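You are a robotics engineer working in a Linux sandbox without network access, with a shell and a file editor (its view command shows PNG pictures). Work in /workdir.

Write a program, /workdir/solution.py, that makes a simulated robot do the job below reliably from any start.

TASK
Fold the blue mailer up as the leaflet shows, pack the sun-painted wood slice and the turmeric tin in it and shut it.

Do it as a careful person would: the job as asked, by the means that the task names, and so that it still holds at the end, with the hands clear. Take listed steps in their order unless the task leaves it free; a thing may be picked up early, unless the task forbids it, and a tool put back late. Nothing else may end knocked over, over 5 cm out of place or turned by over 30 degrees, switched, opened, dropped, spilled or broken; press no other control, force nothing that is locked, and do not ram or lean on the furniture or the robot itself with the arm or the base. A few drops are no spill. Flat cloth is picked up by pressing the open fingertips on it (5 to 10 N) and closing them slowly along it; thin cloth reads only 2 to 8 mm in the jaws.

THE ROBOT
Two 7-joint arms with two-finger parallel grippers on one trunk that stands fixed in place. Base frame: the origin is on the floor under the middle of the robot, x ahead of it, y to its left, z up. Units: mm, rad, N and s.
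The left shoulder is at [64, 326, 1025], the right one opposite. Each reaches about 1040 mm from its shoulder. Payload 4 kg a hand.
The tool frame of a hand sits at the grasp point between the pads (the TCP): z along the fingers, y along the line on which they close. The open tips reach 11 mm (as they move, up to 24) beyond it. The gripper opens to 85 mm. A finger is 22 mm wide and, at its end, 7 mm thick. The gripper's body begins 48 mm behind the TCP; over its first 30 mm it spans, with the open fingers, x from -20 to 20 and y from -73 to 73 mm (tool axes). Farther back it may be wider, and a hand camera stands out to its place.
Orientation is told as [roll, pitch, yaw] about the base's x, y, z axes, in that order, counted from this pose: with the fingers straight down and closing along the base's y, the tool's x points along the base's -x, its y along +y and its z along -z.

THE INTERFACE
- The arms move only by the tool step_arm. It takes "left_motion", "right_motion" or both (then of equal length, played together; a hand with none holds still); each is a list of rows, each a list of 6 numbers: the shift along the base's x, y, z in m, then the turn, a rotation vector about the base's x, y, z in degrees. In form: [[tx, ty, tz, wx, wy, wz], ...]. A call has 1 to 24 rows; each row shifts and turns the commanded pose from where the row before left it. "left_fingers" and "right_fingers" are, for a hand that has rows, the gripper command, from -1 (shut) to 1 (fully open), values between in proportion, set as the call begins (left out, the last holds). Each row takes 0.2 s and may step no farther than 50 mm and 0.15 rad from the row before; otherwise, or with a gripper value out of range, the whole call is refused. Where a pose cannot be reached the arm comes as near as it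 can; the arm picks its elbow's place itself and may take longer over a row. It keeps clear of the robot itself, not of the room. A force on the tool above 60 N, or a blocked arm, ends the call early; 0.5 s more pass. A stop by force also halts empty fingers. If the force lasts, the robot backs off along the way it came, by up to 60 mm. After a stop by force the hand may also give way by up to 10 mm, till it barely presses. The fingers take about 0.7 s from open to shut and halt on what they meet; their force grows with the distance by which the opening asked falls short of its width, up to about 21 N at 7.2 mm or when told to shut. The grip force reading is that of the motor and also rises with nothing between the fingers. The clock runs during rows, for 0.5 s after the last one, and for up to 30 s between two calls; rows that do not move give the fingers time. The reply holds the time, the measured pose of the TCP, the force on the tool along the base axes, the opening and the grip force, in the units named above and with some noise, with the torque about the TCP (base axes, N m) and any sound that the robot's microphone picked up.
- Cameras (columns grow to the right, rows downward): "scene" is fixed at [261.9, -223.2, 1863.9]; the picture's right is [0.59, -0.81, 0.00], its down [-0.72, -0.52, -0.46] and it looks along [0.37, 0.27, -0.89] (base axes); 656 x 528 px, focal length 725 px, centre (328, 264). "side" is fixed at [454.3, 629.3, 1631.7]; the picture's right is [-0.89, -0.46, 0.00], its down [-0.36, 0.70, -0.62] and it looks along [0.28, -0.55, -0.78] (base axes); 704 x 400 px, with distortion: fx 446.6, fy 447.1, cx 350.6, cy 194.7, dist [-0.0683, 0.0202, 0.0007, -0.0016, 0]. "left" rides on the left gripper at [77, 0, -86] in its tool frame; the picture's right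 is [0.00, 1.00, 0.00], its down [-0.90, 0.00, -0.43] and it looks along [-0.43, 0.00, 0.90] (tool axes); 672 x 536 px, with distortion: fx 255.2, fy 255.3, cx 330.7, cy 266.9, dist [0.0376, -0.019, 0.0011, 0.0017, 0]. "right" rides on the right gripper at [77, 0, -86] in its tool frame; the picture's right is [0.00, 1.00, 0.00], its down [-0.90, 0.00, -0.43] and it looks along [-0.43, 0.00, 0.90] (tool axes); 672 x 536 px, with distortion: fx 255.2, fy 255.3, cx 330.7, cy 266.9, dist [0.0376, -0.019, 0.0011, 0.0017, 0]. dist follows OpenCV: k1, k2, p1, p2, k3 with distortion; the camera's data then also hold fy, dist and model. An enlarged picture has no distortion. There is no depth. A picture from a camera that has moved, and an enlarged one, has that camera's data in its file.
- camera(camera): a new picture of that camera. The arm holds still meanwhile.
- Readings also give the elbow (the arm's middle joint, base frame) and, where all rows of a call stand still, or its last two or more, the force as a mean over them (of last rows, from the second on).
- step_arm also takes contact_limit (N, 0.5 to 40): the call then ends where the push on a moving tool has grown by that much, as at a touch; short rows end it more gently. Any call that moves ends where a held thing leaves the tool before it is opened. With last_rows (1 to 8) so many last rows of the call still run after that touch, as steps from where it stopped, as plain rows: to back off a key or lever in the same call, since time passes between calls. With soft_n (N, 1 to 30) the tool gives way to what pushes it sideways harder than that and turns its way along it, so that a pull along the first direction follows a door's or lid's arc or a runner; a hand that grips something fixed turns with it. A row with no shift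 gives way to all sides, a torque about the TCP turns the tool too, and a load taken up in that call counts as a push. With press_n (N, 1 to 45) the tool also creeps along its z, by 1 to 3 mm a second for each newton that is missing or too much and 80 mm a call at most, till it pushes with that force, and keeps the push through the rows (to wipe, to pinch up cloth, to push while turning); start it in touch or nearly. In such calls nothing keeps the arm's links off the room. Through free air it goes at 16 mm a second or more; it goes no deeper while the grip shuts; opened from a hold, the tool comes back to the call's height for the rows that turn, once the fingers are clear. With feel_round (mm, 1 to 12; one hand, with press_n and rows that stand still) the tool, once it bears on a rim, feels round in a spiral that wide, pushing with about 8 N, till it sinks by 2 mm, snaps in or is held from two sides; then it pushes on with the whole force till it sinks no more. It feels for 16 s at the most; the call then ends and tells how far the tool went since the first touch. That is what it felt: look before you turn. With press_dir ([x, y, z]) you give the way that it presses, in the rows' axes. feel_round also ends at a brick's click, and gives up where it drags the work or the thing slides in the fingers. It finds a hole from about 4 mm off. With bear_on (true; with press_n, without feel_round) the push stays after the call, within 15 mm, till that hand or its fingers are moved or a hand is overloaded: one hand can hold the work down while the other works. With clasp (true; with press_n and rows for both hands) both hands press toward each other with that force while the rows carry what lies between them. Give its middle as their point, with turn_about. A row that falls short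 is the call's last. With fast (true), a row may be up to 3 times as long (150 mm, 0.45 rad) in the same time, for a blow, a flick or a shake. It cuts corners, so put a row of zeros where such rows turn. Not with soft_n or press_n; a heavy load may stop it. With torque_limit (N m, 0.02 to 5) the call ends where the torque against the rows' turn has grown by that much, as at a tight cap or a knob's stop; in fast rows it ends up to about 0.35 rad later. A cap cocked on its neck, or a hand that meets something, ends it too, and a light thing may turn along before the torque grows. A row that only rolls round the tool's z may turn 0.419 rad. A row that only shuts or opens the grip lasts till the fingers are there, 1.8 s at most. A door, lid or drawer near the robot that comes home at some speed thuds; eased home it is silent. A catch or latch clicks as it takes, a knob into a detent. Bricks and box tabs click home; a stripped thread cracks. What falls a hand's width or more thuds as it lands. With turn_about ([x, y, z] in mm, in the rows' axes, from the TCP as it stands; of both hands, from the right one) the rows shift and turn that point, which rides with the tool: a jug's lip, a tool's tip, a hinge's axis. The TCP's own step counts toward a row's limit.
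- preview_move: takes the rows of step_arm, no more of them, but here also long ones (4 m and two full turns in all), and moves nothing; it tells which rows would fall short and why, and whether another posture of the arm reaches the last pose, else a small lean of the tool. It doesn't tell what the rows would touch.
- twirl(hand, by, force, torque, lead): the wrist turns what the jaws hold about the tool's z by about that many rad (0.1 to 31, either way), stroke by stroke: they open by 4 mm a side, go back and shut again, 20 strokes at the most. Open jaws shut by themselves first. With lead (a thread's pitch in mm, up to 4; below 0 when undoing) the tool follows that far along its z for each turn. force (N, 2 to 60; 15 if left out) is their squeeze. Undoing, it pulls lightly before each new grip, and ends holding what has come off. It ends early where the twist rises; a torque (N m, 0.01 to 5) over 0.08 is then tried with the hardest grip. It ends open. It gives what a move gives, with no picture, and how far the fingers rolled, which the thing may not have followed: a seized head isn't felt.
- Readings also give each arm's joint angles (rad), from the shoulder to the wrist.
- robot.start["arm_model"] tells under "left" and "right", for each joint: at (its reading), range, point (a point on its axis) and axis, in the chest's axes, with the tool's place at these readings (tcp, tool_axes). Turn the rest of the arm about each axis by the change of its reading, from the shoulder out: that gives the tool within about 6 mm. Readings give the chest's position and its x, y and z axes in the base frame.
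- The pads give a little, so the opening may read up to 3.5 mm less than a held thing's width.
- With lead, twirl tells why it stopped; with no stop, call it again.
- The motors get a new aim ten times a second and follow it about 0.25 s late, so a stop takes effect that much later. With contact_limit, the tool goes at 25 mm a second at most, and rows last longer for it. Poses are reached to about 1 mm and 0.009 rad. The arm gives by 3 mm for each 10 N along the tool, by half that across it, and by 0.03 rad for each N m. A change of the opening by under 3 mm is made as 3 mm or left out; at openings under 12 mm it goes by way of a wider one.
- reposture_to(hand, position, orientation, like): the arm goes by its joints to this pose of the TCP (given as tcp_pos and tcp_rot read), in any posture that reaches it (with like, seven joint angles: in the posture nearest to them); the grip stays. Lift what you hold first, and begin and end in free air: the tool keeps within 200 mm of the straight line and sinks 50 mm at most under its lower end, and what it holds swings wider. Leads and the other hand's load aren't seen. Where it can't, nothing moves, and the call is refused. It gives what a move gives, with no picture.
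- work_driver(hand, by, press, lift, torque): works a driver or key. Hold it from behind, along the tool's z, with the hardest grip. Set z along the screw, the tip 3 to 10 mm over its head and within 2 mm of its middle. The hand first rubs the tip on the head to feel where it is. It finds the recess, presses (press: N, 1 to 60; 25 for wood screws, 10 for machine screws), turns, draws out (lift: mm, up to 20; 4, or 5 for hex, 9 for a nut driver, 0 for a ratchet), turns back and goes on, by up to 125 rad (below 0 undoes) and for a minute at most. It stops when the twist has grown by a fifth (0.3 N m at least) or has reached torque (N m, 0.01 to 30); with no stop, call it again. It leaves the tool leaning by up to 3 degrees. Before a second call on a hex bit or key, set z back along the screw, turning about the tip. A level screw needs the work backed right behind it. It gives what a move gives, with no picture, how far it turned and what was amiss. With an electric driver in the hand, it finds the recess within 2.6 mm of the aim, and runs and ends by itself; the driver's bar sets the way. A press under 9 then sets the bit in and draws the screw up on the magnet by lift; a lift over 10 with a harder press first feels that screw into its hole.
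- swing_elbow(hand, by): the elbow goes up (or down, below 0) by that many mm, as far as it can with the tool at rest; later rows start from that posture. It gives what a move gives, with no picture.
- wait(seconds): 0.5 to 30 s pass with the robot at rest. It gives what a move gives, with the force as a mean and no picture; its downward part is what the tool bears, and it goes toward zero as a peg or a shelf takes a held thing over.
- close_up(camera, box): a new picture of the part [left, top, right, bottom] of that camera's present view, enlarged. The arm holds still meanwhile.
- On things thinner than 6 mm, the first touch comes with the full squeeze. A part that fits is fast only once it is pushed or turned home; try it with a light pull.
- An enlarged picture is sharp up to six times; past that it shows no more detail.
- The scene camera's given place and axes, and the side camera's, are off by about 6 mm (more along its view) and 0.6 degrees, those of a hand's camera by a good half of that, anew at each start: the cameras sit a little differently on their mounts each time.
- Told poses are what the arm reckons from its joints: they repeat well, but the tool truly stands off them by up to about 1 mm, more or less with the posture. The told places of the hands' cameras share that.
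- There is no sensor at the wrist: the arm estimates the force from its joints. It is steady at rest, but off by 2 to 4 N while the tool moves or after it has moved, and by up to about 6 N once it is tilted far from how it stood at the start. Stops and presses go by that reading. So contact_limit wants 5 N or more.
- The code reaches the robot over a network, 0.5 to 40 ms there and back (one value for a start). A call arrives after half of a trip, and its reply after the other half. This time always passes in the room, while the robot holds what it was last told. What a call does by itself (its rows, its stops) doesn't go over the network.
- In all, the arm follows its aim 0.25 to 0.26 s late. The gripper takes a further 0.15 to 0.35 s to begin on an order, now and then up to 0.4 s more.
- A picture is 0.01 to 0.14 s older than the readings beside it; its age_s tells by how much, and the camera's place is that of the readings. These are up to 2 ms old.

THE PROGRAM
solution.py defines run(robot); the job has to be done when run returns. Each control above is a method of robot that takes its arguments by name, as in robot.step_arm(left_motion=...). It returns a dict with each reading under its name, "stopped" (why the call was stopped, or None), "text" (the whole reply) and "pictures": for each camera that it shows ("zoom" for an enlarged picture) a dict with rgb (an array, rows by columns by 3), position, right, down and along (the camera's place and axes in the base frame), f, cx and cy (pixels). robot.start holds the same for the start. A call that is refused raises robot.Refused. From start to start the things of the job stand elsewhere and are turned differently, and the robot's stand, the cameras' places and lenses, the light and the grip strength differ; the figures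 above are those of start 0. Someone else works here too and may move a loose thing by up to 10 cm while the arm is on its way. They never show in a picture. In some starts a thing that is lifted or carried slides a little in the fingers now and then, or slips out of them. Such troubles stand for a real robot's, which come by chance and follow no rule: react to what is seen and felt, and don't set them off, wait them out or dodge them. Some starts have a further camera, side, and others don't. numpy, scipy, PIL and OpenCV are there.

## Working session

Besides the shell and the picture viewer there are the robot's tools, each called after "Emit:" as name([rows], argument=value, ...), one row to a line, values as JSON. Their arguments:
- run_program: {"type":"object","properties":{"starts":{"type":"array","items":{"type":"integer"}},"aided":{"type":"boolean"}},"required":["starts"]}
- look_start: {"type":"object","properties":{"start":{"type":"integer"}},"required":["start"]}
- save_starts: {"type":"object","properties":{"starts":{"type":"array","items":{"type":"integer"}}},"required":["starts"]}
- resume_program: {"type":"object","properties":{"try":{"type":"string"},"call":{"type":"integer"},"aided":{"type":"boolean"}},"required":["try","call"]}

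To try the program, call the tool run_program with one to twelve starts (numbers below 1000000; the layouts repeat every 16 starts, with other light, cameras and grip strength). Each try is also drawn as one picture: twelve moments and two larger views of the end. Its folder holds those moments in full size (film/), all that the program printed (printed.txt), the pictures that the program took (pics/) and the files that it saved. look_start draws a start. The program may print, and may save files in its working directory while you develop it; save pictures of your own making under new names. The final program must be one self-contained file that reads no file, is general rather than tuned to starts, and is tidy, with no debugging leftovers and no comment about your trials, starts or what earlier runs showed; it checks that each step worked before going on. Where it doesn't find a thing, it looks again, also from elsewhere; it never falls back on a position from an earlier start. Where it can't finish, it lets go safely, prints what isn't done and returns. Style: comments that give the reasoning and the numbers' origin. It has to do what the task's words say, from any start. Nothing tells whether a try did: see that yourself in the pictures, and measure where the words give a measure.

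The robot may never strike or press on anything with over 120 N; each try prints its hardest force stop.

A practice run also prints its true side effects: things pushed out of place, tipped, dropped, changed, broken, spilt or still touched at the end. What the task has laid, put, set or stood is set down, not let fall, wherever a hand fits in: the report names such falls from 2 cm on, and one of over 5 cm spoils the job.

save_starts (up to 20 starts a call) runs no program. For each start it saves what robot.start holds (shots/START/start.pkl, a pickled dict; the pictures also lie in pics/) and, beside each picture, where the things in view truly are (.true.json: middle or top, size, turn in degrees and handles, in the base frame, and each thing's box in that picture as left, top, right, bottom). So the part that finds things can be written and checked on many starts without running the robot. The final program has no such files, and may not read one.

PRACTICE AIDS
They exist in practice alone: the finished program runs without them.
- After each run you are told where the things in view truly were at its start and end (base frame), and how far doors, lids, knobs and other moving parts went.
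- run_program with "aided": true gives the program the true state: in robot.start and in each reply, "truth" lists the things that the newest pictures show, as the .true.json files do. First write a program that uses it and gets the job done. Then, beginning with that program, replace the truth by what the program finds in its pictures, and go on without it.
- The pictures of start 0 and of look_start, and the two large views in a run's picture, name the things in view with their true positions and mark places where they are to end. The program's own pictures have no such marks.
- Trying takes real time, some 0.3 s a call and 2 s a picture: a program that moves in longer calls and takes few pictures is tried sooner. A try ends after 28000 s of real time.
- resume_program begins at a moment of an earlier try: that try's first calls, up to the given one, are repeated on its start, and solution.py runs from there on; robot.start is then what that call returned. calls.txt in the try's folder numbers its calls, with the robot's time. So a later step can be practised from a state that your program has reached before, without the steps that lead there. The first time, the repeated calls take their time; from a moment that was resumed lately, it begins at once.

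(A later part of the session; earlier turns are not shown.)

```bash
cd /workdir; cat src/c_arms.py
```

```text
# ---------------------------------------------------------------- moving

DOWNWARD = np.diag([-1.0, 1.0, -1.0])   # the tool's axes at roll, pitch and yaw 0
# Elbow up and out, wrist not flipped.  The arms are mirror images, so it serves for both.
POSTURE = vec(-0.6, 0.7, -0.7, 1.4, 0.0, 1.1, 1.6)
OPEN = 85.0


def tip_reach(opening):
    """How far the fingertips stand beyond the TCP: 24 mm shut, 11 mm wide open."""
    return 24 - 13 * (max(opening, 0) / OPEN) ** 2.6


class Arms:
    """Takes the hands along lists of poses in the base frame, and watches what they hold."""

    def __init__(self, robot):
        self.robot = robot
        self.reading = robot.start
        self.aim = {s: self.pose(s) for s in SIDES}   # the poses that the next rows start from
        self.held = {}                                # side: opening on what the hand holds

    def pose(self, s):
        pose = frame(self.reading[NAME[s] + "_tcp_pos"])
        pose[:3, :3] = Rotation.from_euler("xyz", self.reading[NAME[s] + "_tcp_rot"]).as_matrix() @ DOWNWARD
        return pose

    def opening(self, s):
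        return self.reading[NAME[s] + "_grip_width"]

    def twisted(self, s):
        """Whether the wrist has flipped over, which would bring its last joint to its limit."""
        return abs(self.reading[NAME[s] + "_joint angles"][4] - POSTURE[4]) > 1.3

    def reposture(self, s, pose):
        turns = Rotation.from_matrix(pose[:3, :3] @ DOWNWARD).as_euler("xyz")
        try:
            self.reading = self.robot.reposture_to(hand=NAME[s], position=pose[:3, 3].tolist(),
                                                   orientation=turns.tolist(), like=POSTURE.tolist())
        except self.robot.Refused as refusal:
            raise Hitch(f"the {NAME[s]} arm cannot change its posture") from refusal
        self.aim[s] = self.pose(s)

    def track(self, paths, step, turn):
        """The paths cut into rows; the hands pass their n-th poses together."""
        track = [{s: self.aim[s] for s in paths}]
        for n in range(max(map(len, paths.values()))):
            start = track[-1]
            gaps = {s: gap(start[s], path[min(n, len(path) - 1)]) for s, path in paths.items()}
            count = int(max(np.ceil(max(np.linalg.norm(shift) / step, np.linalg.norm(spin) / turn, 1))
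                            for shift, spin in gaps.values()))
            for part in np.arange(1, count + 1) / count:
                track.append({s: shifted(about(start[s][:3, 3], spin * part) @ start[s], *shift * part)
                              for s, (shift, spin) in gaps.items()})
        return track[1:]

    def move(self, paths, grip=None, step=40, turn=7.5, rest=0, limit=None):
        """paths is {side: poses}; grip an opening for all of them or {side: opening}.

        step and turn bound a row, rest adds still rows, limit ends at so strong a touch."""
        grip = grip if isinstance(grip, dict) else {} if grip is None else dict.fromkeys(paths, grip)
        for s in grip:
            self.held.pop(s, None)
        track = self.track(paths, step, turn)
        track += track[-1:] * rest
        for _ in range(len(track) // 24 + 5):
            orders = {NAME[s] + "_motion": [] for s in paths}
            for poses in track[:24]:
                for s, pose in poses.items():
                    shift, spin = gap(self.aim[s], pose)
                    orders[NAME[s] + "_motion"].append([*(shift / 1000).tolist(), *spin.tolist()])
                    self.aim[s] = pose
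            orders.update({NAME[s] + "_fingers": 2 * width / OPEN - 1 for s, width in grip.items()})
            if limit:
                orders["contact_limit"] = limit
            self.reading = self.robot.step_arm(**orders)
            grip, track = {}, self.rest_of(track, step, turn)
            if not track:
                return
        raise Hitch("a move keeps being stopped")

    def rest_of(self, track, step, turn):
        """Check the reply to a track's first rows, and give the rows that are still to go."""
        stopped, short = self.reading["stopped"], "out of reach" in self.reading["text"]
        if stopped or short:
            self.aim.update({s: self.pose(s) for s in track[0]})
        for s, width in list(self.held.items()):
            if self.opening(s) < width / 2:
                del self.held[s]
                raise Hitch(f"the {NAME[s]} hand lost its hold")
        if short:
            raise Hitch("a pose is out of reach")
        if not stopped:
            return track[24:]
        if "held thing left" not in stopped:
            raise Hitch(stopped.split(";")[0])
        # Leaving card that the open fingers only pressed on is reported too: go on from that row.
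        row = re.search(r"row (\d+)", stopped)
        left = track[int(row.group(1)) - 1 if row else 0:]
        return self.track({s: [poses[s] for poses in left] for s in track[0]}, step, turn)

    def fingers(self, s, opening):
        """Set the fingers with the hand at rest, and give the opening that they come to."""
        self.move({s: [self.aim[s]]}, grip=opening, rest=1)
        return self.opening(s)

    def take(self, s, thickness, what):
        """Shut the fingers on something of known thickness."""
        width = self.fingers(s, 0)
        # The pads give by up to 3.5 mm on a thick thing; card that sits askew reads thicker.
        if not max(thickness / 2, thickness - 6) < width < thickness + 4:
            raise Hitch(f"the {NAME[s]} hand shut to {width} mm instead of on {what}")
        self.held[s] = width


# ---------------------------------------------------------------- poses of the hands
# In the mailer's frame.  A fingertip is 22 mm wide (tool x) and 6.5 mm thick (tool y).

def tool(point, along, camera, at=(0, 0, 24)):
    """Pose with the fingers along one way and the camera toward another, its point `at` on point."""
    z = vec(*along) / np.linalg.norm(along)
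    x = vec(*camera) - z * (z @ camera)
    x /= np.linalg.norm(x)
    pose = frame(point)
    pose[:3, :3] = np.c_[x, np.cross(z, x), z]
    return pose @ frame(-vec(*at))


def inward(s, u, v, z, pitch, at=(0, 0, 24)):
    """From side s, pitched down toward the middle, the camera on top and the jaws closing along u."""
    return tool((u, s * v, z), (0, -s * cos(pitch), -sin(pitch)), (0, -s * sin(pitch), cos(pitch)), at)


def lookout(s, number):
    """Places to look from, clear of the upright lid; the first is also where a free hand waits.

    They differ by turns about two axes, which is what tells a camera's mount."""
    u, v, z, pitch, yaw = ((0, 220, 145, 55, 0), (20, 200, 180, 90, 0),
                           (-90, 190, 160, 72, 55), (100, 200, 180, 80, -50))[number]
    return about((u, s * v, z), (0, 0, s * yaw)) @ inward(s, u, v, z, pitch)


def wall_pinch(s, k, angle, v, height, slant):
    """Pads on both faces of the front or back wall, the tips at v and `height` from its crease.

    The fingers slant in from the side: that keeps the knuckles off the table and the floor."""
    up, out = vec(k * cos(angle), 0, sin(angle)), vec(0, s, 0)
    return tool(vec(k * HALF_U, s * v, CARD / 2) + up * height,
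                -up * cos(slant) - out * sin(slant), up * sin(slant) - out * cos(slant))


def front_pinch(angle):
    return wall_pinch(RIGHT, FRONT, angle, 45, 38, 52)


def back_pinch(angle):
    """On the back wall's left end and its ear, as the lid covers the wall's upper edge."""
    return wall_pinch(LEFT, BACK, angle, 76, 38, 55)


def holding(s, angle=90):
    """The pinch that steadies the mailer; it clears the side wall when that is up."""
    return wall_pinch(s, FRONT, angle, 25, 46, 45)


def scoop(angle, opening):
    """The open hand, set for the pinch at 48 degrees, with the front wall's edge on its lower pad."""
    pinch = front_pinch(48)
    edge = WALL * vec(cos(48) - cos(angle), 0, sin(angle) - sin(48))
    across = vec(sin(48), 0, cos(48)) * (opening - CARD) / 2
    return shifted(backed(pinch, tip_reach(opening) - 24), *edge + across)


def on_front_edge(angle):
    """The shut left fingertips on the upper edge of the front wall, where it leans over the floor."""
    point = (-HALF_U - WALL * cos(angle), 35, CARD / 2 * (1 - cos(angle)) + WALL * sin(angle))
    return tool(point, (0, -sin(20), -cos(20)), (-1, 0, 0), (0, 6.5, 24))


def on_back(angle, height=72, v=15, lean=25):
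    """The shut right fingertips' corner on the outside of the back wall and lid."""
    point = vec(HALF_U, -v, CARD / 2) + height * vec(cos(angle), 0, sin(angle))
    return tool(point + vec(sin(angle), 0, -cos(angle)) * CARD / 2, (0, sin(lean), -cos(lean)), (1, 0, 0),
                (-11, 6.5, 24))


def rolling(s, v, z, pitch, opening=0):
    """Jaws that close across the side wall's creases, the outer pad's tip at v and z.

    The hand leans 22 degrees to the front, so that its camera stays clear of the lid."""
    along = vec(0, -s * cos(pitch), -sin(pitch)) * cos(22) + vec(sin(22), 0, 0)
    return tool((-6, s * v, z), along, (1, 0, 0), (0, -s * opening / 2, tip_reach(opening)))


def tuck_axes(lid, tuck):
    """The tuck flap's crease, the way from it along the flap, and the flap's outward normal."""
    crease = vec(HALF_U - LID * sin(lid), 0, CARD / 2 + WALL + LID * cos(lid))
    return crease, vec(-sin(lid + tuck), 0, cos(lid + tuck)), vec(cos(lid + tuck), 0, sin(lid + tuck))


def tuck_pinch(lid, tuck):
    crease, along, _ = tuck_axes(lid, tuck)
    return tool(crease + along * 20 + (0, 36, 0), vec(0, -cos(25), 0) - along * sin(25), -along)


def astride(lid, tuck, opening):
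    """Astride the lid's front crease: one tip 30 mm down the tuck flap, the other on the lid.

    One finger alone slides off the flap; two of them set both angles at once."""
    crease, along, outward = tuck_axes(lid, tuck)
    _, forward, above = tuck_axes(lid, 0)
    front = crease + along * 30 + outward * CARD / 2
    depth = (crease - front) @ above + CARD / 2
    span = above * depth - forward * np.sqrt(opening ** 2 - depth ** 2)
    lean = max(0, np.degrees(np.arctan2(span[2], span[0])))
    return tool(front, (sin(lean), 0, -cos(lean)), (0, 1, 0), (0, -opening / 2, tip_reach(opening)))


def on_lid(lid, lean, opening):
    """The rear fingertip on the lid, 25 mm behind its front crease."""
    crease, forward, above = tuck_axes(lid, 0)
    return tool(crease - forward * 25 + above * CARD / 2, (sin(lean), 0, -cos(lean)), (0, 1, 0),
                (0, opening / 2, tip_reach(opening)))


def around_thing(under, bearing, lean):
    """Round a thing that rests at the point `under`, the hand leaning toward a bearing.

    The tips come to 5.5 mm above the thing's underside."""
    toward = vec(cos(bearing), sin(bearing), 0)
    return tool(vec(*under) + (0, 0, 10.5), -toward * sin(lean) - (0, 0, cos(lean)), toward, (0, 0, 15))
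```

```bash
cd /workdir; cat src/d_job.py
```

```text
# ---------------------------------------------------------------- the job

THING_WIDTH, THING_HEIGHT = 53.5, 16.5   # both things, to half a millimetre
USUAL_TABLE = 740.0                      # only the first guess at the table's height
WORK_X = 590.0                           # where both arms reach the mailer from every side
SHOULDER = vec(64, 326, 1025)            # the left one, from the task
TRIES = 4


def side_creases(s):
    return [f"{NAME[s]} {panel}" for panel in ("outer", "top", "inner")]


def ear_creases(s):
    return [f"{NAME[s]} {END[k]} ear" for k in (FRONT, BACK)]


class Job:
    def __init__(self, robot):
        self.robot = robot
        self.arms = Arms(robot)
        self.mounts = {NAME[s]: np.eye(4) for s in SIDES}
        self.station = frame((WORK_X, 0, USUAL_TABLE))   # on the table, 100 mm in from its edge
        self.box = self.station                          # the mailer's pose
        self.folds = {name: 0.0 for name in PANELS if name != "floor"}
        self.things = {}                                 # name: the middle of its top
        self.packed = []

    # ------------------------------------------------------------ moves in the mailer's frame

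    def go(self, s, *poses, **how):
        self.arms.move({s: [self.box @ pose for pose in poses]}, **how)

    def go_both(self, paths, **how):
        self.arms.move({s: [self.box @ pose for pose in poses] for s, poses in paths.items()}, **how)

    def bear_down(self, s, pose, newtons):
        """Press down at a pose.  The arm gives like a spring, for each newton 0.56 mm up and
        0.22 mm away from its shoulder, so the aim is set that far the other way."""
        pose = self.box @ pose
        away = (pose[:3, 3] - SHOULDER * (1, s, 1)) * (1, 1, 0)
        give = vec(0, 0, 0.56) + 0.22 * away / np.linalg.norm(away)
        self.arms.move({s: [pose, shifted(pose, *-newtons * give)]}, step=4, rest=1)

    def insist(self, s, pose, times):
        """Aim further by what the hand falls short of a pose, which raises its push."""
        for _ in range(times):
            short = (self.box @ pose)[:3, 3] - self.arms.pose(s)[:3, 3]
            self.arms.move({s: [shifted(self.arms.aim[s], *short)]}, step=3, rest=1)

    def straighten(self, s):
        """Give an arm its usual posture, well out to its side, where the hand may swing."""
        outside = self.station @ inward(s, -30, 350, 260, 65)
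        aim = self.arms.aim[s]
        self.arms.move({s: [shifted(aim, *outside[:3, 3] - aim[:3, 3])]})
        self.arms.reposture(s, outside)

    def stand_by(self, sides=SIDES, number=0):
        """Take those of the hands that hold nothing to a lookout."""
        free = [s for s in sides if s not in self.arms.held]
        for s in free:
            if self.arms.twisted(s):
                self.straighten(s)
        goals = {s: self.station @ lookout(s, number) for s in free}
        paths = {s: [goal] for s, goal in goals.items() if not np.allclose(goal, self.arms.aim[s], atol=0.01)}
        if paths:
            self.arms.move(paths, grip=OPEN, rest=1)

    def let_go(self, s):
        """Open a pinch and draw the hand out along its fingers."""
        self.arms.fingers(s, 30)
        self.arms.move({s: [backed(self.arms.aim[s], 100)]}, step=25)
        self.stand_by([s])

    def withdraw(self):
        """After a hitch: set down what is held, let go, and take both hands clear."""
        for s in list(self.arms.held):
            aim = self.arms.aim[s]
            room = carry(aim, (0, 0, 24))[2] - self.station[2, 3] - 4
            try:
                self.arms.move({s: [shifted(aim, 0, 0, -max(room, 0))]}, step=5, limit=7)
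            except Hitch:
                pass   # the touch that was looked for
        for s in SIDES:
            if self.arms.opening(s) > 1 and self.arms.opening(s) < 70:
                self.arms.fingers(s, self.arms.opening(s) + (8 if self.arms.opening(s) > 40 else 16))
            self.arms.held.pop(s, None)
        for s in SIDES:
            out = backed(self.arms.pose(s), 70)
            rise = np.clip(self.station[2, 3] + 180 - out[2, 3], 0, None)
            try:
                self.arms.move({s: [out, shifted(out, 0, s * 40, rise)]}, step=20)
            except Hitch as hitch:
                print(f"The {NAME[s]} hand draws back no further: {hitch}.")
        for s in SIDES:
            self.straighten(s)

    # ------------------------------------------------------------ looking

    def view(self, camera):
        view = View(camera, self.robot.camera(camera=camera)["pictures"][camera])
        view.mount = self.mounts.get(camera, view.mount)
        return view

    def look(self, unsure=(), aloft=False):
        """Measure the mailer with both hand cameras; the creases in `unsure` may be at any angle."""
        for number in (0, 2, 1, 3):
            self.stand_by(number=number)
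            views = [self.view(NAME[s]) for s in SIDES]
            pose, folds = self.box, dict(self.folds)
            if not aloft:
                yaw = np.degrees(np.arctan2(pose[1, 0], pose[0, 0]))
                pose = frame((*pose[:2, 3], self.station[2, 3]), (0, 0, yaw))
                pose = search_mailer(views, pose, folds, 130, 40)
            for name in unsure:
                folds[name] = search_fold(views, pose, folds, name)
            # Creases that were never bent lie flat; the others rest within some degrees.
            slack = {name: 6 for name, angle in folds.items() if name in unsure or abs(angle) > 1}
            pose, folds, share = fit_mailer(views, pose, folds, (8, 8, 8, 5, 8, 3) if aloft else (5, 5, 0, 0, 0, 3),
                                            slack)
            if share > 0.6:
                self.box, self.folds = pose, folds
                return views
        raise Hitch("the mailer is not seen as it should be")

    def confirm(self, expected, within):
        """Look whether creases rest at the angles that a step should have left them at."""
        self.folds.update(expected)
        self.look(unsure=list(expected))
        for name, angle in expected.items():
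            if abs(self.folds[name] - angle) > within:
                raise Hitch(f"the {name} crease rests at {self.folds[name]:.0f} degrees")

    def spot(self, name, views):
        """Look for a thing all over the near part of the table in the given views."""
        for view in views:
            for s in SIDES:
                found = find_thing(view, name, self.station @ frame((130, s * 250, THING_HEIGHT)), 260)
                if found is not None:
                    self.things[name] = found
                    return True
        return False

    def seek(self, name):
        for number in range(4):
            self.stand_by(number=number)
            if self.spot(name, (self.view(camera) for camera in ("left", "right", "scene"))):
                return
        raise Hitch(f"the {name} is nowhere to be seen")

    def survey(self):
        """Measure the cameras' mounts, the table and the blank together, and find the things."""
        for s in SIDES:
            self.arms.reposture(s, self.station @ inward(s, -30, 350, 260, 65))
        views = []
        for number in (3, 1, 2, 0):
            self.stand_by(number=number)
            views += [self.view(NAME[s]) for s in SIDES]
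        pose = search_mailer(views[-4:], self.station @ frame((40, 0, 0)), self.folds, 160, 180)
        self.box, _, share = fit_mailer(views, pose, self.folds, (8, 8, 20, 0, 0, 3), {}, self.mounts)
        if share < 0.75:
            raise Hitch("the pictures of the blank do not agree")
        height = self.box[2, 3]
        edge = {s: find_table_edge(views, height, s * 220) for s in SIDES}
        if None in edge.values():
            raise Hitch("the table's edge is not seen")
        skew = np.degrees(np.arctan2(edge[RIGHT] - edge[LEFT], 440))
        self.station = frame(((edge[LEFT] + edge[RIGHT]) / 2, 0, height), (0, 0, skew)) @ frame((100, 0, 0))
        for name in (SLICE, TIN):
            if not self.spot(name, views[::-1]):
                self.seek(name)

    # ------------------------------------------------------------ the two things

    def grasp_at(self, s, top, lean):
        """The grasp on a thing on the table.  The hand leans 35 degrees aside from its shoulder:
        straight toward it, the wrist's last joint would be at its limit."""
        toward = SHOULDER * (1, s, 1) - top
        bearing = np.degrees(np.arctan2(toward[1], toward[0])) + s * 35
        return around_thing((*top[:2], self.station[2, 3]), bearing, lean)

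    def lean_to_reach(self, s, top):
        """The wrist, 309 mm behind the TCP, can be 735 mm from the shoulder; 25 are kept spare."""
        for lean in range(15, 50, 5):
            wrist = backed(self.grasp_at(s, top, lean), 309)[:3, 3] + (0, 0, 100)
            if np.linalg.norm(wrist - SHOULDER * (1, s, 1)) < 710:
                return lean
        raise Hitch("a thing lies out of reach")

    def pick_up(self, name):
        """Grip a thing where a last close look shows it.  Gives the hand and its lean."""
        height = 100
        for _ in range(8):
            top = self.things[name]
            s = LEFT if top[1] > 0 else RIGHT
            lean = self.lean_to_reach(s, top)
            self.arms.move({s: [shifted(self.grasp_at(s, top, lean), 0, 0, height)]}, grip=OPEN, rest=1)
            seen = find_thing(self.view(NAME[s]), name, frame(top), 130)
            if seen is None and height == 100:
                self.seek(name)
                continue
            steady = seen is not None and np.linalg.norm(seen - top) < 15
            self.things[name] = top if seen is None else seen
            if steady and height < 100:
                self.arms.move({s: [self.grasp_at(s, seen, lean)]}, step=5, limit=10)
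                self.arms.take(s, THING_WIDTH, "the " + name)
                return s, lean
            height = 30 if steady else 100
        raise Hitch(f"the {name} does not keep still")

    def park(self, name, s, lean):
        """Carry the held thing, just above the table, to where no flap or hand will come."""
        place = carry(self.station, (160, s * 370, THING_HEIGHT))
        if any(np.linalg.norm(top - place) < 100 for other, top in self.things.items() if other != name):
            place = place + (0, s * 110, 0)
        down = self.grasp_at(s, place, lean)
        self.arms.move({s: [shifted(self.arms.aim[s], 0, 0, 12), shifted(down, 0, 0, 12)]}, step=20, turn=4)
        self.things[name] = place
        self.arms.move({s: [down]}, step=4)
        self.arms.fingers(s, OPEN)
        self.arms.move({s: [shifted(down, 0, 0, 100)]}, step=25)

    def make_room(self):
        """The flaps sweep 270 mm round the blank, and the hands come in low from both sides."""
        for name in self.things:
            u, v, _ = carry(np.linalg.inv(self.station), self.things[name])
            near = min(np.hypot(u, v), np.linalg.norm(self.things[name] - self.box[:3, 3]))
            if near < 320 or (u < 90 and abs(v) < 450):
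                s, lean = self.pick_up(name)
                self.park(name, s, lean)
                self.stand_by([s])

    def find_inside(self, name, views):
        for view in views:
            for layer in range(len(self.packed) + 1):
                plane = self.box @ frame((0, 0, CARD + THING_HEIGHT * (layer + 1)))
                found = find_thing(view, name, plane, 56)
                if found is not None and abs(carry(np.linalg.inv(self.box), found)[0]) < 30:
                    return found
        return None

    def note_packed(self, name, lookouts):
        """Look into the box for a thing."""
        views = self.look()
        found = self.find_inside(name, views)
        for number in lookouts:
            if found is None:
                self.stand_by(number=number)
                found = self.find_inside(name, [self.view(NAME[s]) for s in SIDES])
        if found is not None:
            self.things[name] = found
            self.packed.append(name)
        return found is not None

    def pack(self, name):
        for s in list(self.arms.held):
            self.let_go(s)
        if self.note_packed(name, ()):
            return
        s, lean = self.pick_up(name)
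        if lean > 15:   # leaning further, the hand would not fit into the box
            self.park(name, s, lean)
            s, lean = self.pick_up(name)
        # The things lie staggered, which leaves room for a finger between them.
        u, v, z = 16, -s * 32.5, CARD
        if self.packed:
            first = carry(np.linalg.inv(self.box), self.things[self.packed[0]])
            u, v = -11, -np.sign(first[1]) * 32.5
            if np.hypot(first[0] - u, first[1] - v) < 62:   # no room beside it: on top of it
                u, v, z = np.clip(first[0], -11, 16), np.clip(first[1], -25, 25), CARD + THING_HEIGHT
        # Tilted 14 degrees about the thing's inner edge, the outer knuckle passes over the wall.
        half = 1 if v > 0 else -1
        down = about((u, v - half * THING_WIDTH / 2, z), (half * 14, 0, 0)) @ around_thing((u, v, z), 180, lean)
        beside = around_thing((-15, s * 210, 12), 180, lean)
        self.arms.move({s: [shifted(self.arms.aim[s], 0, 0, 12), self.box @ beside]}, step=20, turn=4)
        self.go(s, shifted(beside, 0, 0, 62), shifted(down, -15 - u, 0, 74 - z), shifted(down, 0, 0, 50),
                step=20, turn=4)
        self.go(s, shifted(down, 0, 0, 12), step=8)
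        self.go(s, down, step=3)
        self.arms.fingers(s, self.arms.opening(s) + 8)
        self.go(s, shifted(down, 0, 0, 20), step=5)
        self.go(s, shifted(down, 0, 0, 50), shifted(down, -15 - u, 0, 90), shifted(beside, 0, 0, 110), step=25)
        if not self.note_packed(name, (1, 2)):
            raise Hitch(f"the {name} is not seen in the box")

    # ------------------------------------------------------------ front and back wall

    def slide_to_edge(self):
        """Slide the flat blank till its front wall stands 26 mm over the table's edge.

        Two fingertips in diagonally opposite inner corners of the outline cage it."""
        goal = self.station @ frame((-16, 0, 0))
        for _ in range(TRIES):
            self.look()
            shift, turn = gap(self.box, goal)
            if abs(shift[0]) < 5 and abs(shift[1]) < 20 and abs(turn[2]) < 3:
                return
            # Take the pair of corners that lies further from the table's edge.
            rear = LEFT if turn[2] < 0 else RIGHT

            def corners(room, *heights):
                return {s: [inward(s, s * rear * (FLAP_U + 6.5 + room), EAR_END + 11 + room, z, 90)
                            for z in heights] for s in SIDES}

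            self.go_both(corners(8, 80, 15), grip=0)
            self.go_both(corners(8, -2), step=4, limit=14)
            self.go_both(corners(0.7, -2), step=3)
            start, cage = self.box, corners(0.7, -2)
< truncated lines 309-310 >
...]
            self.arms.move({s: [pose @ cage[s][0] for pose in way] for s in SIDES}, rest=1)
            self.box = goal
            self.go_both(corners(6, 0, 10), step=4)
            self.go_both(corners(6, 80))
        raise Hitch("the blank does not come to the table's edge")

    def scoop_front(self):
        """Hold the floor down, lift the overhanging wall on a fingertip and shut the fingers on it."""
        press = inward(LEFT, 0, 45, CARD, 60, (-11, 0, tip_reach(68)))
        under = shifted(scoop(0, 58), 0, 0, -3)
        self.go_both({LEFT: [shifted(press, 0, 0, 90), shifted(press, 0, 0, 8)],
                      RIGHT: [shifted(front_pinch(70), 0, 0, 60), shifted(under, -28, 0, 28)]},
                     grip={LEFT: 68, RIGHT: 58})
        self.bear_down(LEFT, press, 20)
        self.go(RIGHT, shifted(under, -28, 0, 0), under, step=8)
        self.go(RIGHT, *[scoop(angle, 58) for angle in sweep(0, 48, 4)], rest=1)
        self.go(RIGHT, front_pinch(48), grip=0, step=6, rest=2)
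        self.folds["front"] = 48
        self.arms.take(RIGHT, CARD, "the front wall")
        self.go(LEFT, shifted(press, 0, 0, 10), step=5)
        self.go(LEFT, shifted(press, 0, 105, 120))

    def pinch(self, s, pose, what, opening=40):
        """Come in along the fingers and shut them on one layer of card."""
        self.go(s, backed(pose, 90), grip=opening)
        self.go(s, backed(pose, 45), step=20)
        self.go(s, pose, step=5, limit=12)
        self.arms.take(s, CARD, what)

    def fold_front(self):
        """A crease rests about 60 degrees short of where it was bent to, so bend it to 150.

        The pinch gets to 138 before its knuckle meets the floor; a fingertip does the rest."""
        if self.folds["front"] < 30:
            self.slide_to_edge()
            self.scoop_front()
        else:
            self.pinch(RIGHT, front_pinch(self.folds["front"]), "the front wall")
        self.go(LEFT, shifted(on_front_edge(138), 0, 110, 100), grip=0)
        self.go(RIGHT, *[front_pinch(angle) for angle in sweep(self.folds["front"], 138, 4)], rest=1)
        self.folds["front"] = 80
        self.go(LEFT, shifted(on_front_edge(138), 0, 0, 10))
        self.go(LEFT, on_front_edge(138), on_front_edge(141), step=3, rest=1)
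        self.arms.fingers(RIGHT, 13)
        self.go(RIGHT, shifted(front_pinch(138), 15, -50, 13), shifted(front_pinch(120), 0, -90, 50), step=15)
        self.go(LEFT, *[on_front_edge(angle) for angle in sweep(141, 156, 3)], rest=1)
        self.insist(LEFT, on_front_edge(156), 3)
        self.go(LEFT, on_front_edge(140), on_front_edge(125), shifted(on_front_edge(110), -10, 0, 25), step=20)
        self.go(LEFT, shifted(on_front_edge(110), -10, 80, 70))
        # The ears bend outward a little where they meet the floor.
        self.folds.update({f"{NAME[s]} front ear": -12 for s in SIDES})
        self.confirm({"front": 88}, 10)

    def fold_back(self):
        """Lift the blank by its front wall, so that a finger gets under the back wall; then bend
        that wall to 150 like the front one."""
        self.pinch(RIGHT, front_pinch(self.folds["front"]), "the front wall")
        self.go(RIGHT, front_pinch(70), shifted(front_pinch(55), 0, 0, 6), step=8)
        # Turned by 20 degrees, the back wall's left end comes within the left arm's reach.
        ground = self.box = self.station @ frame((5, 0, 0), (0, 0, 20))
        self.go(RIGHT, shifted(front_pinch(55), 0, 0, 6), shifted(front_pinch(35), 0, 0, 25), step=10, turn=3.5, rest=1)

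        def tipped(tilt, height):
            return frame((0, 0, height)) @ about((-HALF_U, 0, 0), (0, -tilt, 0))

        # Under the blank's weight the front crease opens to about 50 degrees.
        self.box, self.folds["front"] = ground @ tipped(15, 25), 50
        self.look(aloft=True)
        angle = self.folds["back"]
        self.pinch(LEFT, back_pinch(angle), "the back wall")
        self.box, self.folds["front"] = ground, 74
        self.arms.fingers(RIGHT, 50)
        self.go(RIGHT, shifted(front_pinch(35), -40, 0, 55), shifted(front_pinch(70), 0, -170, 130), step=20)
        # Stand it on the front crease, which the table then holds while the back wall turns.
        self.go(LEFT, tipped(30, 4) @ back_pinch(angle), step=8, turn=3.5, rest=1)
        self.go(LEFT, *[tipped(tilt, tilt / 10) @ back_pinch(max(angle, (30 - tilt) * 1.7))
                        for tilt in sweep(30, 0, 2.5)], rest=1)
        self.go(LEFT, *[back_pinch(a) for a in sweep(max(angle, 51), 138, 4)], rest=1)
        self.folds["back"] = 75
        self.go(RIGHT, *[shifted(on_back(138), *way) for way in ((20, -150, 120), (20, 0, 60), (5, 0, 8))], grip=0)
        self.go(RIGHT, on_back(138), on_back(141), step=3, rest=1)
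        self.arms.fingers(LEFT, 13)
        self.go(LEFT, backed(back_pinch(138), 60), step=15)
        press = inward(LEFT, 0, 180, CARD, 60, (-11, 0, tip_reach(68)))
        self.go(LEFT, shifted(back_pinch(120), 0, 100, 50), shifted(press, 0, 10, 50))
        self.go(LEFT, shifted(press, 0, 0, 10), grip=68)
        self.bear_down(LEFT, press, 15)
        self.go(RIGHT, *[on_back(a) for a in sweep(141, 157, 3)], rest=1)
        self.insist(RIGHT, on_back(157), 2)
        # Let the wall up slowly, leaning the hand out sideways before the lid meets its camera.
        self.go(RIGHT, on_back(140), on_back(125, 60, 30, 45), on_back(110, 50, 50, 65), on_back(90, 45, 60, 65),
                shifted(on_back(90, 45, 60, 65), 6, -10, 0), shifted(on_back(90, 45, 60, 35), 6, -110, 30), step=20)
        self.go(LEFT, shifted(press, 0, 0, 30), shifted(press, 0, 40, 100))
        self.folds.update({f"{NAME[s]} back ear": -9 for s in SIDES})
        self.confirm({"back": 85}, 10)

    # ------------------------------------------------------------ ears, sides, wings and tuck

    def hold(self, s):
        """Have one hand hold the front wall upright, with the mailer square on its station."""
        if s in self.arms.held:
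            return
        if -s in self.arms.held:
            self.let_go(-s)
            self.look()
        self.pinch(s, holding(s, self.folds["front"]), "the front wall", 34)
        self.go(s, holding(s), step=8)
        self.box, self.folds["front"] = self.station, 90
        self.go(s, holding(s), step=8, turn=3.5, rest=1)
        self.look()

    def fold_flap(self, s, k, crease, low, high):
        """Fold an ear or a wing flat against its wall; from there it springs back to square.

        low and high are the hand's height and pitch for the first push and for the squeeze.
        The shut hand pushes, as an open finger gives way when it is pushed on its back."""
        def at(inside, past, level, opening=0):
            return inward(s, k * (HALF_U - inside), crease - past, *level, (0, 0, tip_reach(opening)))

        between = (vec(*low) + high) / 2
        self.go(s, shifted(at(-36, -90, low), 0, 0, 10), grip=0)
        self.go(s, at(-36, -37, low), at(8, -37, low), at(20, -26, low), step=12)
        self.go(s, at(22, -16, between), at(19, -10, high), step=6)
        self.arms.fingers(s, 36)
        self.go(s, at(9, -8, high, 36), at(9, 15, high, 36), at(7, 28, high, 36), step=8)
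        self.go(s, at(2, 28, high), grip=0, step=3, rest=4)
        squeezed = self.arms.opening(s)
        self.go(s, at(8, 28, high, 36), grip=36, step=3, rest=3)
        self.go(s, at(8, -20, high, 36), at(8, -90, high, 36), step=15)
        # Wall and flap together read 6 to 8 mm, the wall alone 3.
        if not 4.5 < squeezed < 11:
            raise Hitch(f"a flap and its wall were squeezed to {squeezed} mm")

    def fold_ears(self, s):
        self.hold(-s)
        for k, name in zip((FRONT, BACK), ear_creases(s)):
            # Low down, the wall does not lean in and dig the ear into the side flap.
            self.fold_flap(s, k, EAR_V, (17, 30), (30, 18))
            self.folds[name] = 90
        self.confirm(dict.fromkeys(ear_creases(s), 90), 25)

    def roll_side(self, s):
        """Raise the outer wall, roll the inner one over the ears and click its tab into the floor."""
        self.hold(-s)
        self.go(s, rolling(s, 240, 110, 45), rolling(s, 232, 14, 35), grip=0)
        # The holder tips the mailer by 8 degrees, which lifts the flap's end 40 mm.
        level = self.arms.aim[-s]
        tip = self.box @ about((0, -s * HALF_V, 0), (s * 8, 0, 0)) @ np.linalg.inv(self.box)
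        self.arms.move({-s: [tip @ level]}, step=8, turn=3, rest=1)
        self.go(s, rolling(s, 190, 14, 35), step=10)
        self.arms.move({s: [self.box @ rolling(s, 187, 35, 30)], -s: [level]}, step=6, turn=3, rest=1)
        self.go(s, *[rolling(s, v, z, 30) for v, z in ((170, 62), (145, 66), (117, 62))], step=8)
        self.arms.fingers(s, 50)
        # The outer pad keeps the wall upright while the other one wraps the flap over it.
        self.go(s, rolling(s, 86, 42, 30, 50), step=6)
        self.go(s, *[rolling(s, 84.5, 42, pitch, 50) for pitch in sweep(30, 90, 6)], rest=1)
        for z, opening in ((31, 36), (20, 28)):
            self.go(s, rolling(s, 84.5, z, 90, opening), grip=opening, step=6, rest=3)
        # Only with the tips near the floor does the inner wall's foot slide home.
        self.go(s, rolling(s, 84.5, 12, 90, 28), step=6)
        self.go(s, rolling(s, 84.5, 12, 90, 18), grip=0, step=6, rest=4)
        squeezed = self.arms.opening(s)
        self.go(s, rolling(s, 84.5, 12, 80, squeezed), rolling(s, 84.5, 12, 90, squeezed), turn=2, rest=1)
        self.go(s, rolling(s, 92.5, 14, 90, 26), grip=26, rest=3)
        # A push on the wall's top seats the tab and brings the ears' walls upright.
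        self.go(s, rolling(s, 92.5, 80, 90, 26))
        self.go(s, rolling(s, 78, 73, 90), grip=0, rest=3)
        self.go(s, rolling(s, 78, 59, 90), step=3, rest=2)
        self.go(s, rolling(s, 78, 90, 90), rolling(s, 190, 140, 90))
        self.folds["back"] = 88
        self.confirm(dict.fromkeys(side_creases(s), 90), 15)

    def fold_tuck(self):
        """Bent to 115 the flap rests near 57, and the spring left in it later keeps the lid shut."""
        self.hold(RIGHT)
        lid, start = self.folds["lid"] + self.folds["back"] - 90, self.folds["tuck"]
        self.go(LEFT, shifted(backed(tuck_pinch(lid, start), 90), 0, 60, 0))
        self.pinch(LEFT, tuck_pinch(lid, start), "the tuck flap", 34)
        self.go(LEFT, *[tuck_pinch(0, angle) for angle in sweep(start, 115, 7)], rest=1)
        self.go(LEFT, *[tuck_pinch(0, angle) for angle in sweep(115, 57, 7)])
        self.arms.fingers(LEFT, 24)
        self.go(LEFT, backed(tuck_pinch(0, 57), 70), shifted(tuck_pinch(0, 57), 0, 140, 0), step=20)
        self.confirm({"tuck": 57}, 15)

    def press_rim(self):
        """Hold the box down by the top of its left wall; a pinch would foul the folded wing.

        The tips stay 6 mm outside the way of the lid's edge."""
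        rim = inward(LEFT, 0, 79, WALL + 3, 6, (-11, 0, tip_reach(68)))
        self.go(LEFT, shifted(rim, 0, 70, 40), shifted(rim, 0, 0, 10), grip=68)
        self.go(LEFT, rim, shifted(rim, 0, 0, -12), step=4, rest=1)   # 12 mm of give are 18 N
        return [shifted(rim, 0, 0, 6), shifted(rim, 0, 70, 30)]

    def fold_wing(self, s):
        if s == LEFT:
            self.hold(RIGHT)
        elif RIGHT in self.arms.held:
            self.let_go(RIGHT)
            self.look()
        off_rim = self.press_rim() if s == RIGHT else None
        self.fold_flap(s, BACK, WING_V, (112, 10), (112, 10))
        if off_rim:
            self.go(LEFT, *off_rim, step=10)
        self.confirm({NAME[s] + " wing": 90}, 15)

    def shut(self):
        """The tuck's tip clears the front wall only if it is bent to 104 with the lid at 59."""
        if self.folds["lid"] < 66:
            off_rim = self.press_rim()
            start = max(self.folds["lid"], 0)
            way = [(start, 60)] + [(lid, tuck) for lid, tuck in (
                (10, 68), (30, 72), (43, 88), (50, 110), (54, 115), (60, 114), (66, 111)) if lid > start or tuck > 100]
            first = astride(*way[0], 40)
            self.go(RIGHT, shifted(first, 0, -130, 60), shifted(first, 0, 0, 60), shifted(first, 0, 0, 20), grip=40)
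            self.go(RIGHT, *[astride(lid, tuck, 40) for lid, tuck in way], on_lid(70, 12, 40), step=6, rest=1)
            self.go(LEFT, *off_rim, step=10)
        else:
            self.go(RIGHT, shifted(on_lid(70, 12, 40), 0, 0, 60), grip=40)
        home = on_lid(90, 5, 40)
        self.go(RIGHT, on_lid(80, 5, 40), home, shifted(home, 0, 0, -4), step=4, rest=1, limit=15)
        self.go(RIGHT, shifted(home, 0, 0, 15), step=5)
        self.go(RIGHT, shifted(home, 0, 0, 80))
        self.folds["tuck"] = 90
        self.confirm({"lid": 90}, 5)

    # ------------------------------------------------------------ all in order

    def steps(self):
        """What is to be done, how, and the creases that it bends."""
        return [
            ("finding the mailer and the things", self.survey, (), None),
            ("making room round the blank", self.make_room, (), []),
            ("folding the front wall", self.fold_front, (), ["front"]),
            ("folding the back wall", self.fold_back, (), ["front", "back"]),
            ("folding the left ears", self.fold_ears, (LEFT,), ear_creases(LEFT)),
            ("folding the right ears", self.fold_ears, (RIGHT,), ear_creases(RIGHT)),
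            ("rolling the right side", self.roll_side, (RIGHT,), side_creases(RIGHT)),
            ("rolling the left side", self.roll_side, (LEFT,), side_creases(LEFT)),
            ("packing the wood slice", self.pack, (SLICE,), []),
            ("packing the turmeric tin", self.pack, (TIN,), []),
            ("folding the tuck flap", self.fold_tuck, (), ["lid", "tuck"]),
            ("folding the left wing", self.fold_wing, (LEFT,), ["lid", "left wing"]),
            ("folding the right wing", self.fold_wing, (RIGHT,), ["lid", "right wing"]),
            ("shutting the lid", self.shut, (), ["lid", "tuck"])]

    def attempt(self, title, action, arguments, creases):
        """Do a step; after a hitch take the hands away, see how things stand and do it again."""
        for number in range(TRIES):
            try:
                if number:
                    self.withdraw()
                    if creases is not None:
                        self.look(unsure=creases)
                action(*arguments)
                return True
            except Hitch as hitch:
                print(f"While {title}: {hitch}.")
        return False


def run(robot):
    job = Job(robot)
    steps = job.steps()
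    for number, step in enumerate(steps):
        if not job.attempt(*step):
            print("Not done: " + ", ".join(title for title, *_ in steps[number:]) + ".")
            try:
                job.withdraw()
            except Hitch as hitch:
                print(f"The hands are not quite clear: {hitch}.")
            return
    print("The mailer is folded, packed and shut.")
```

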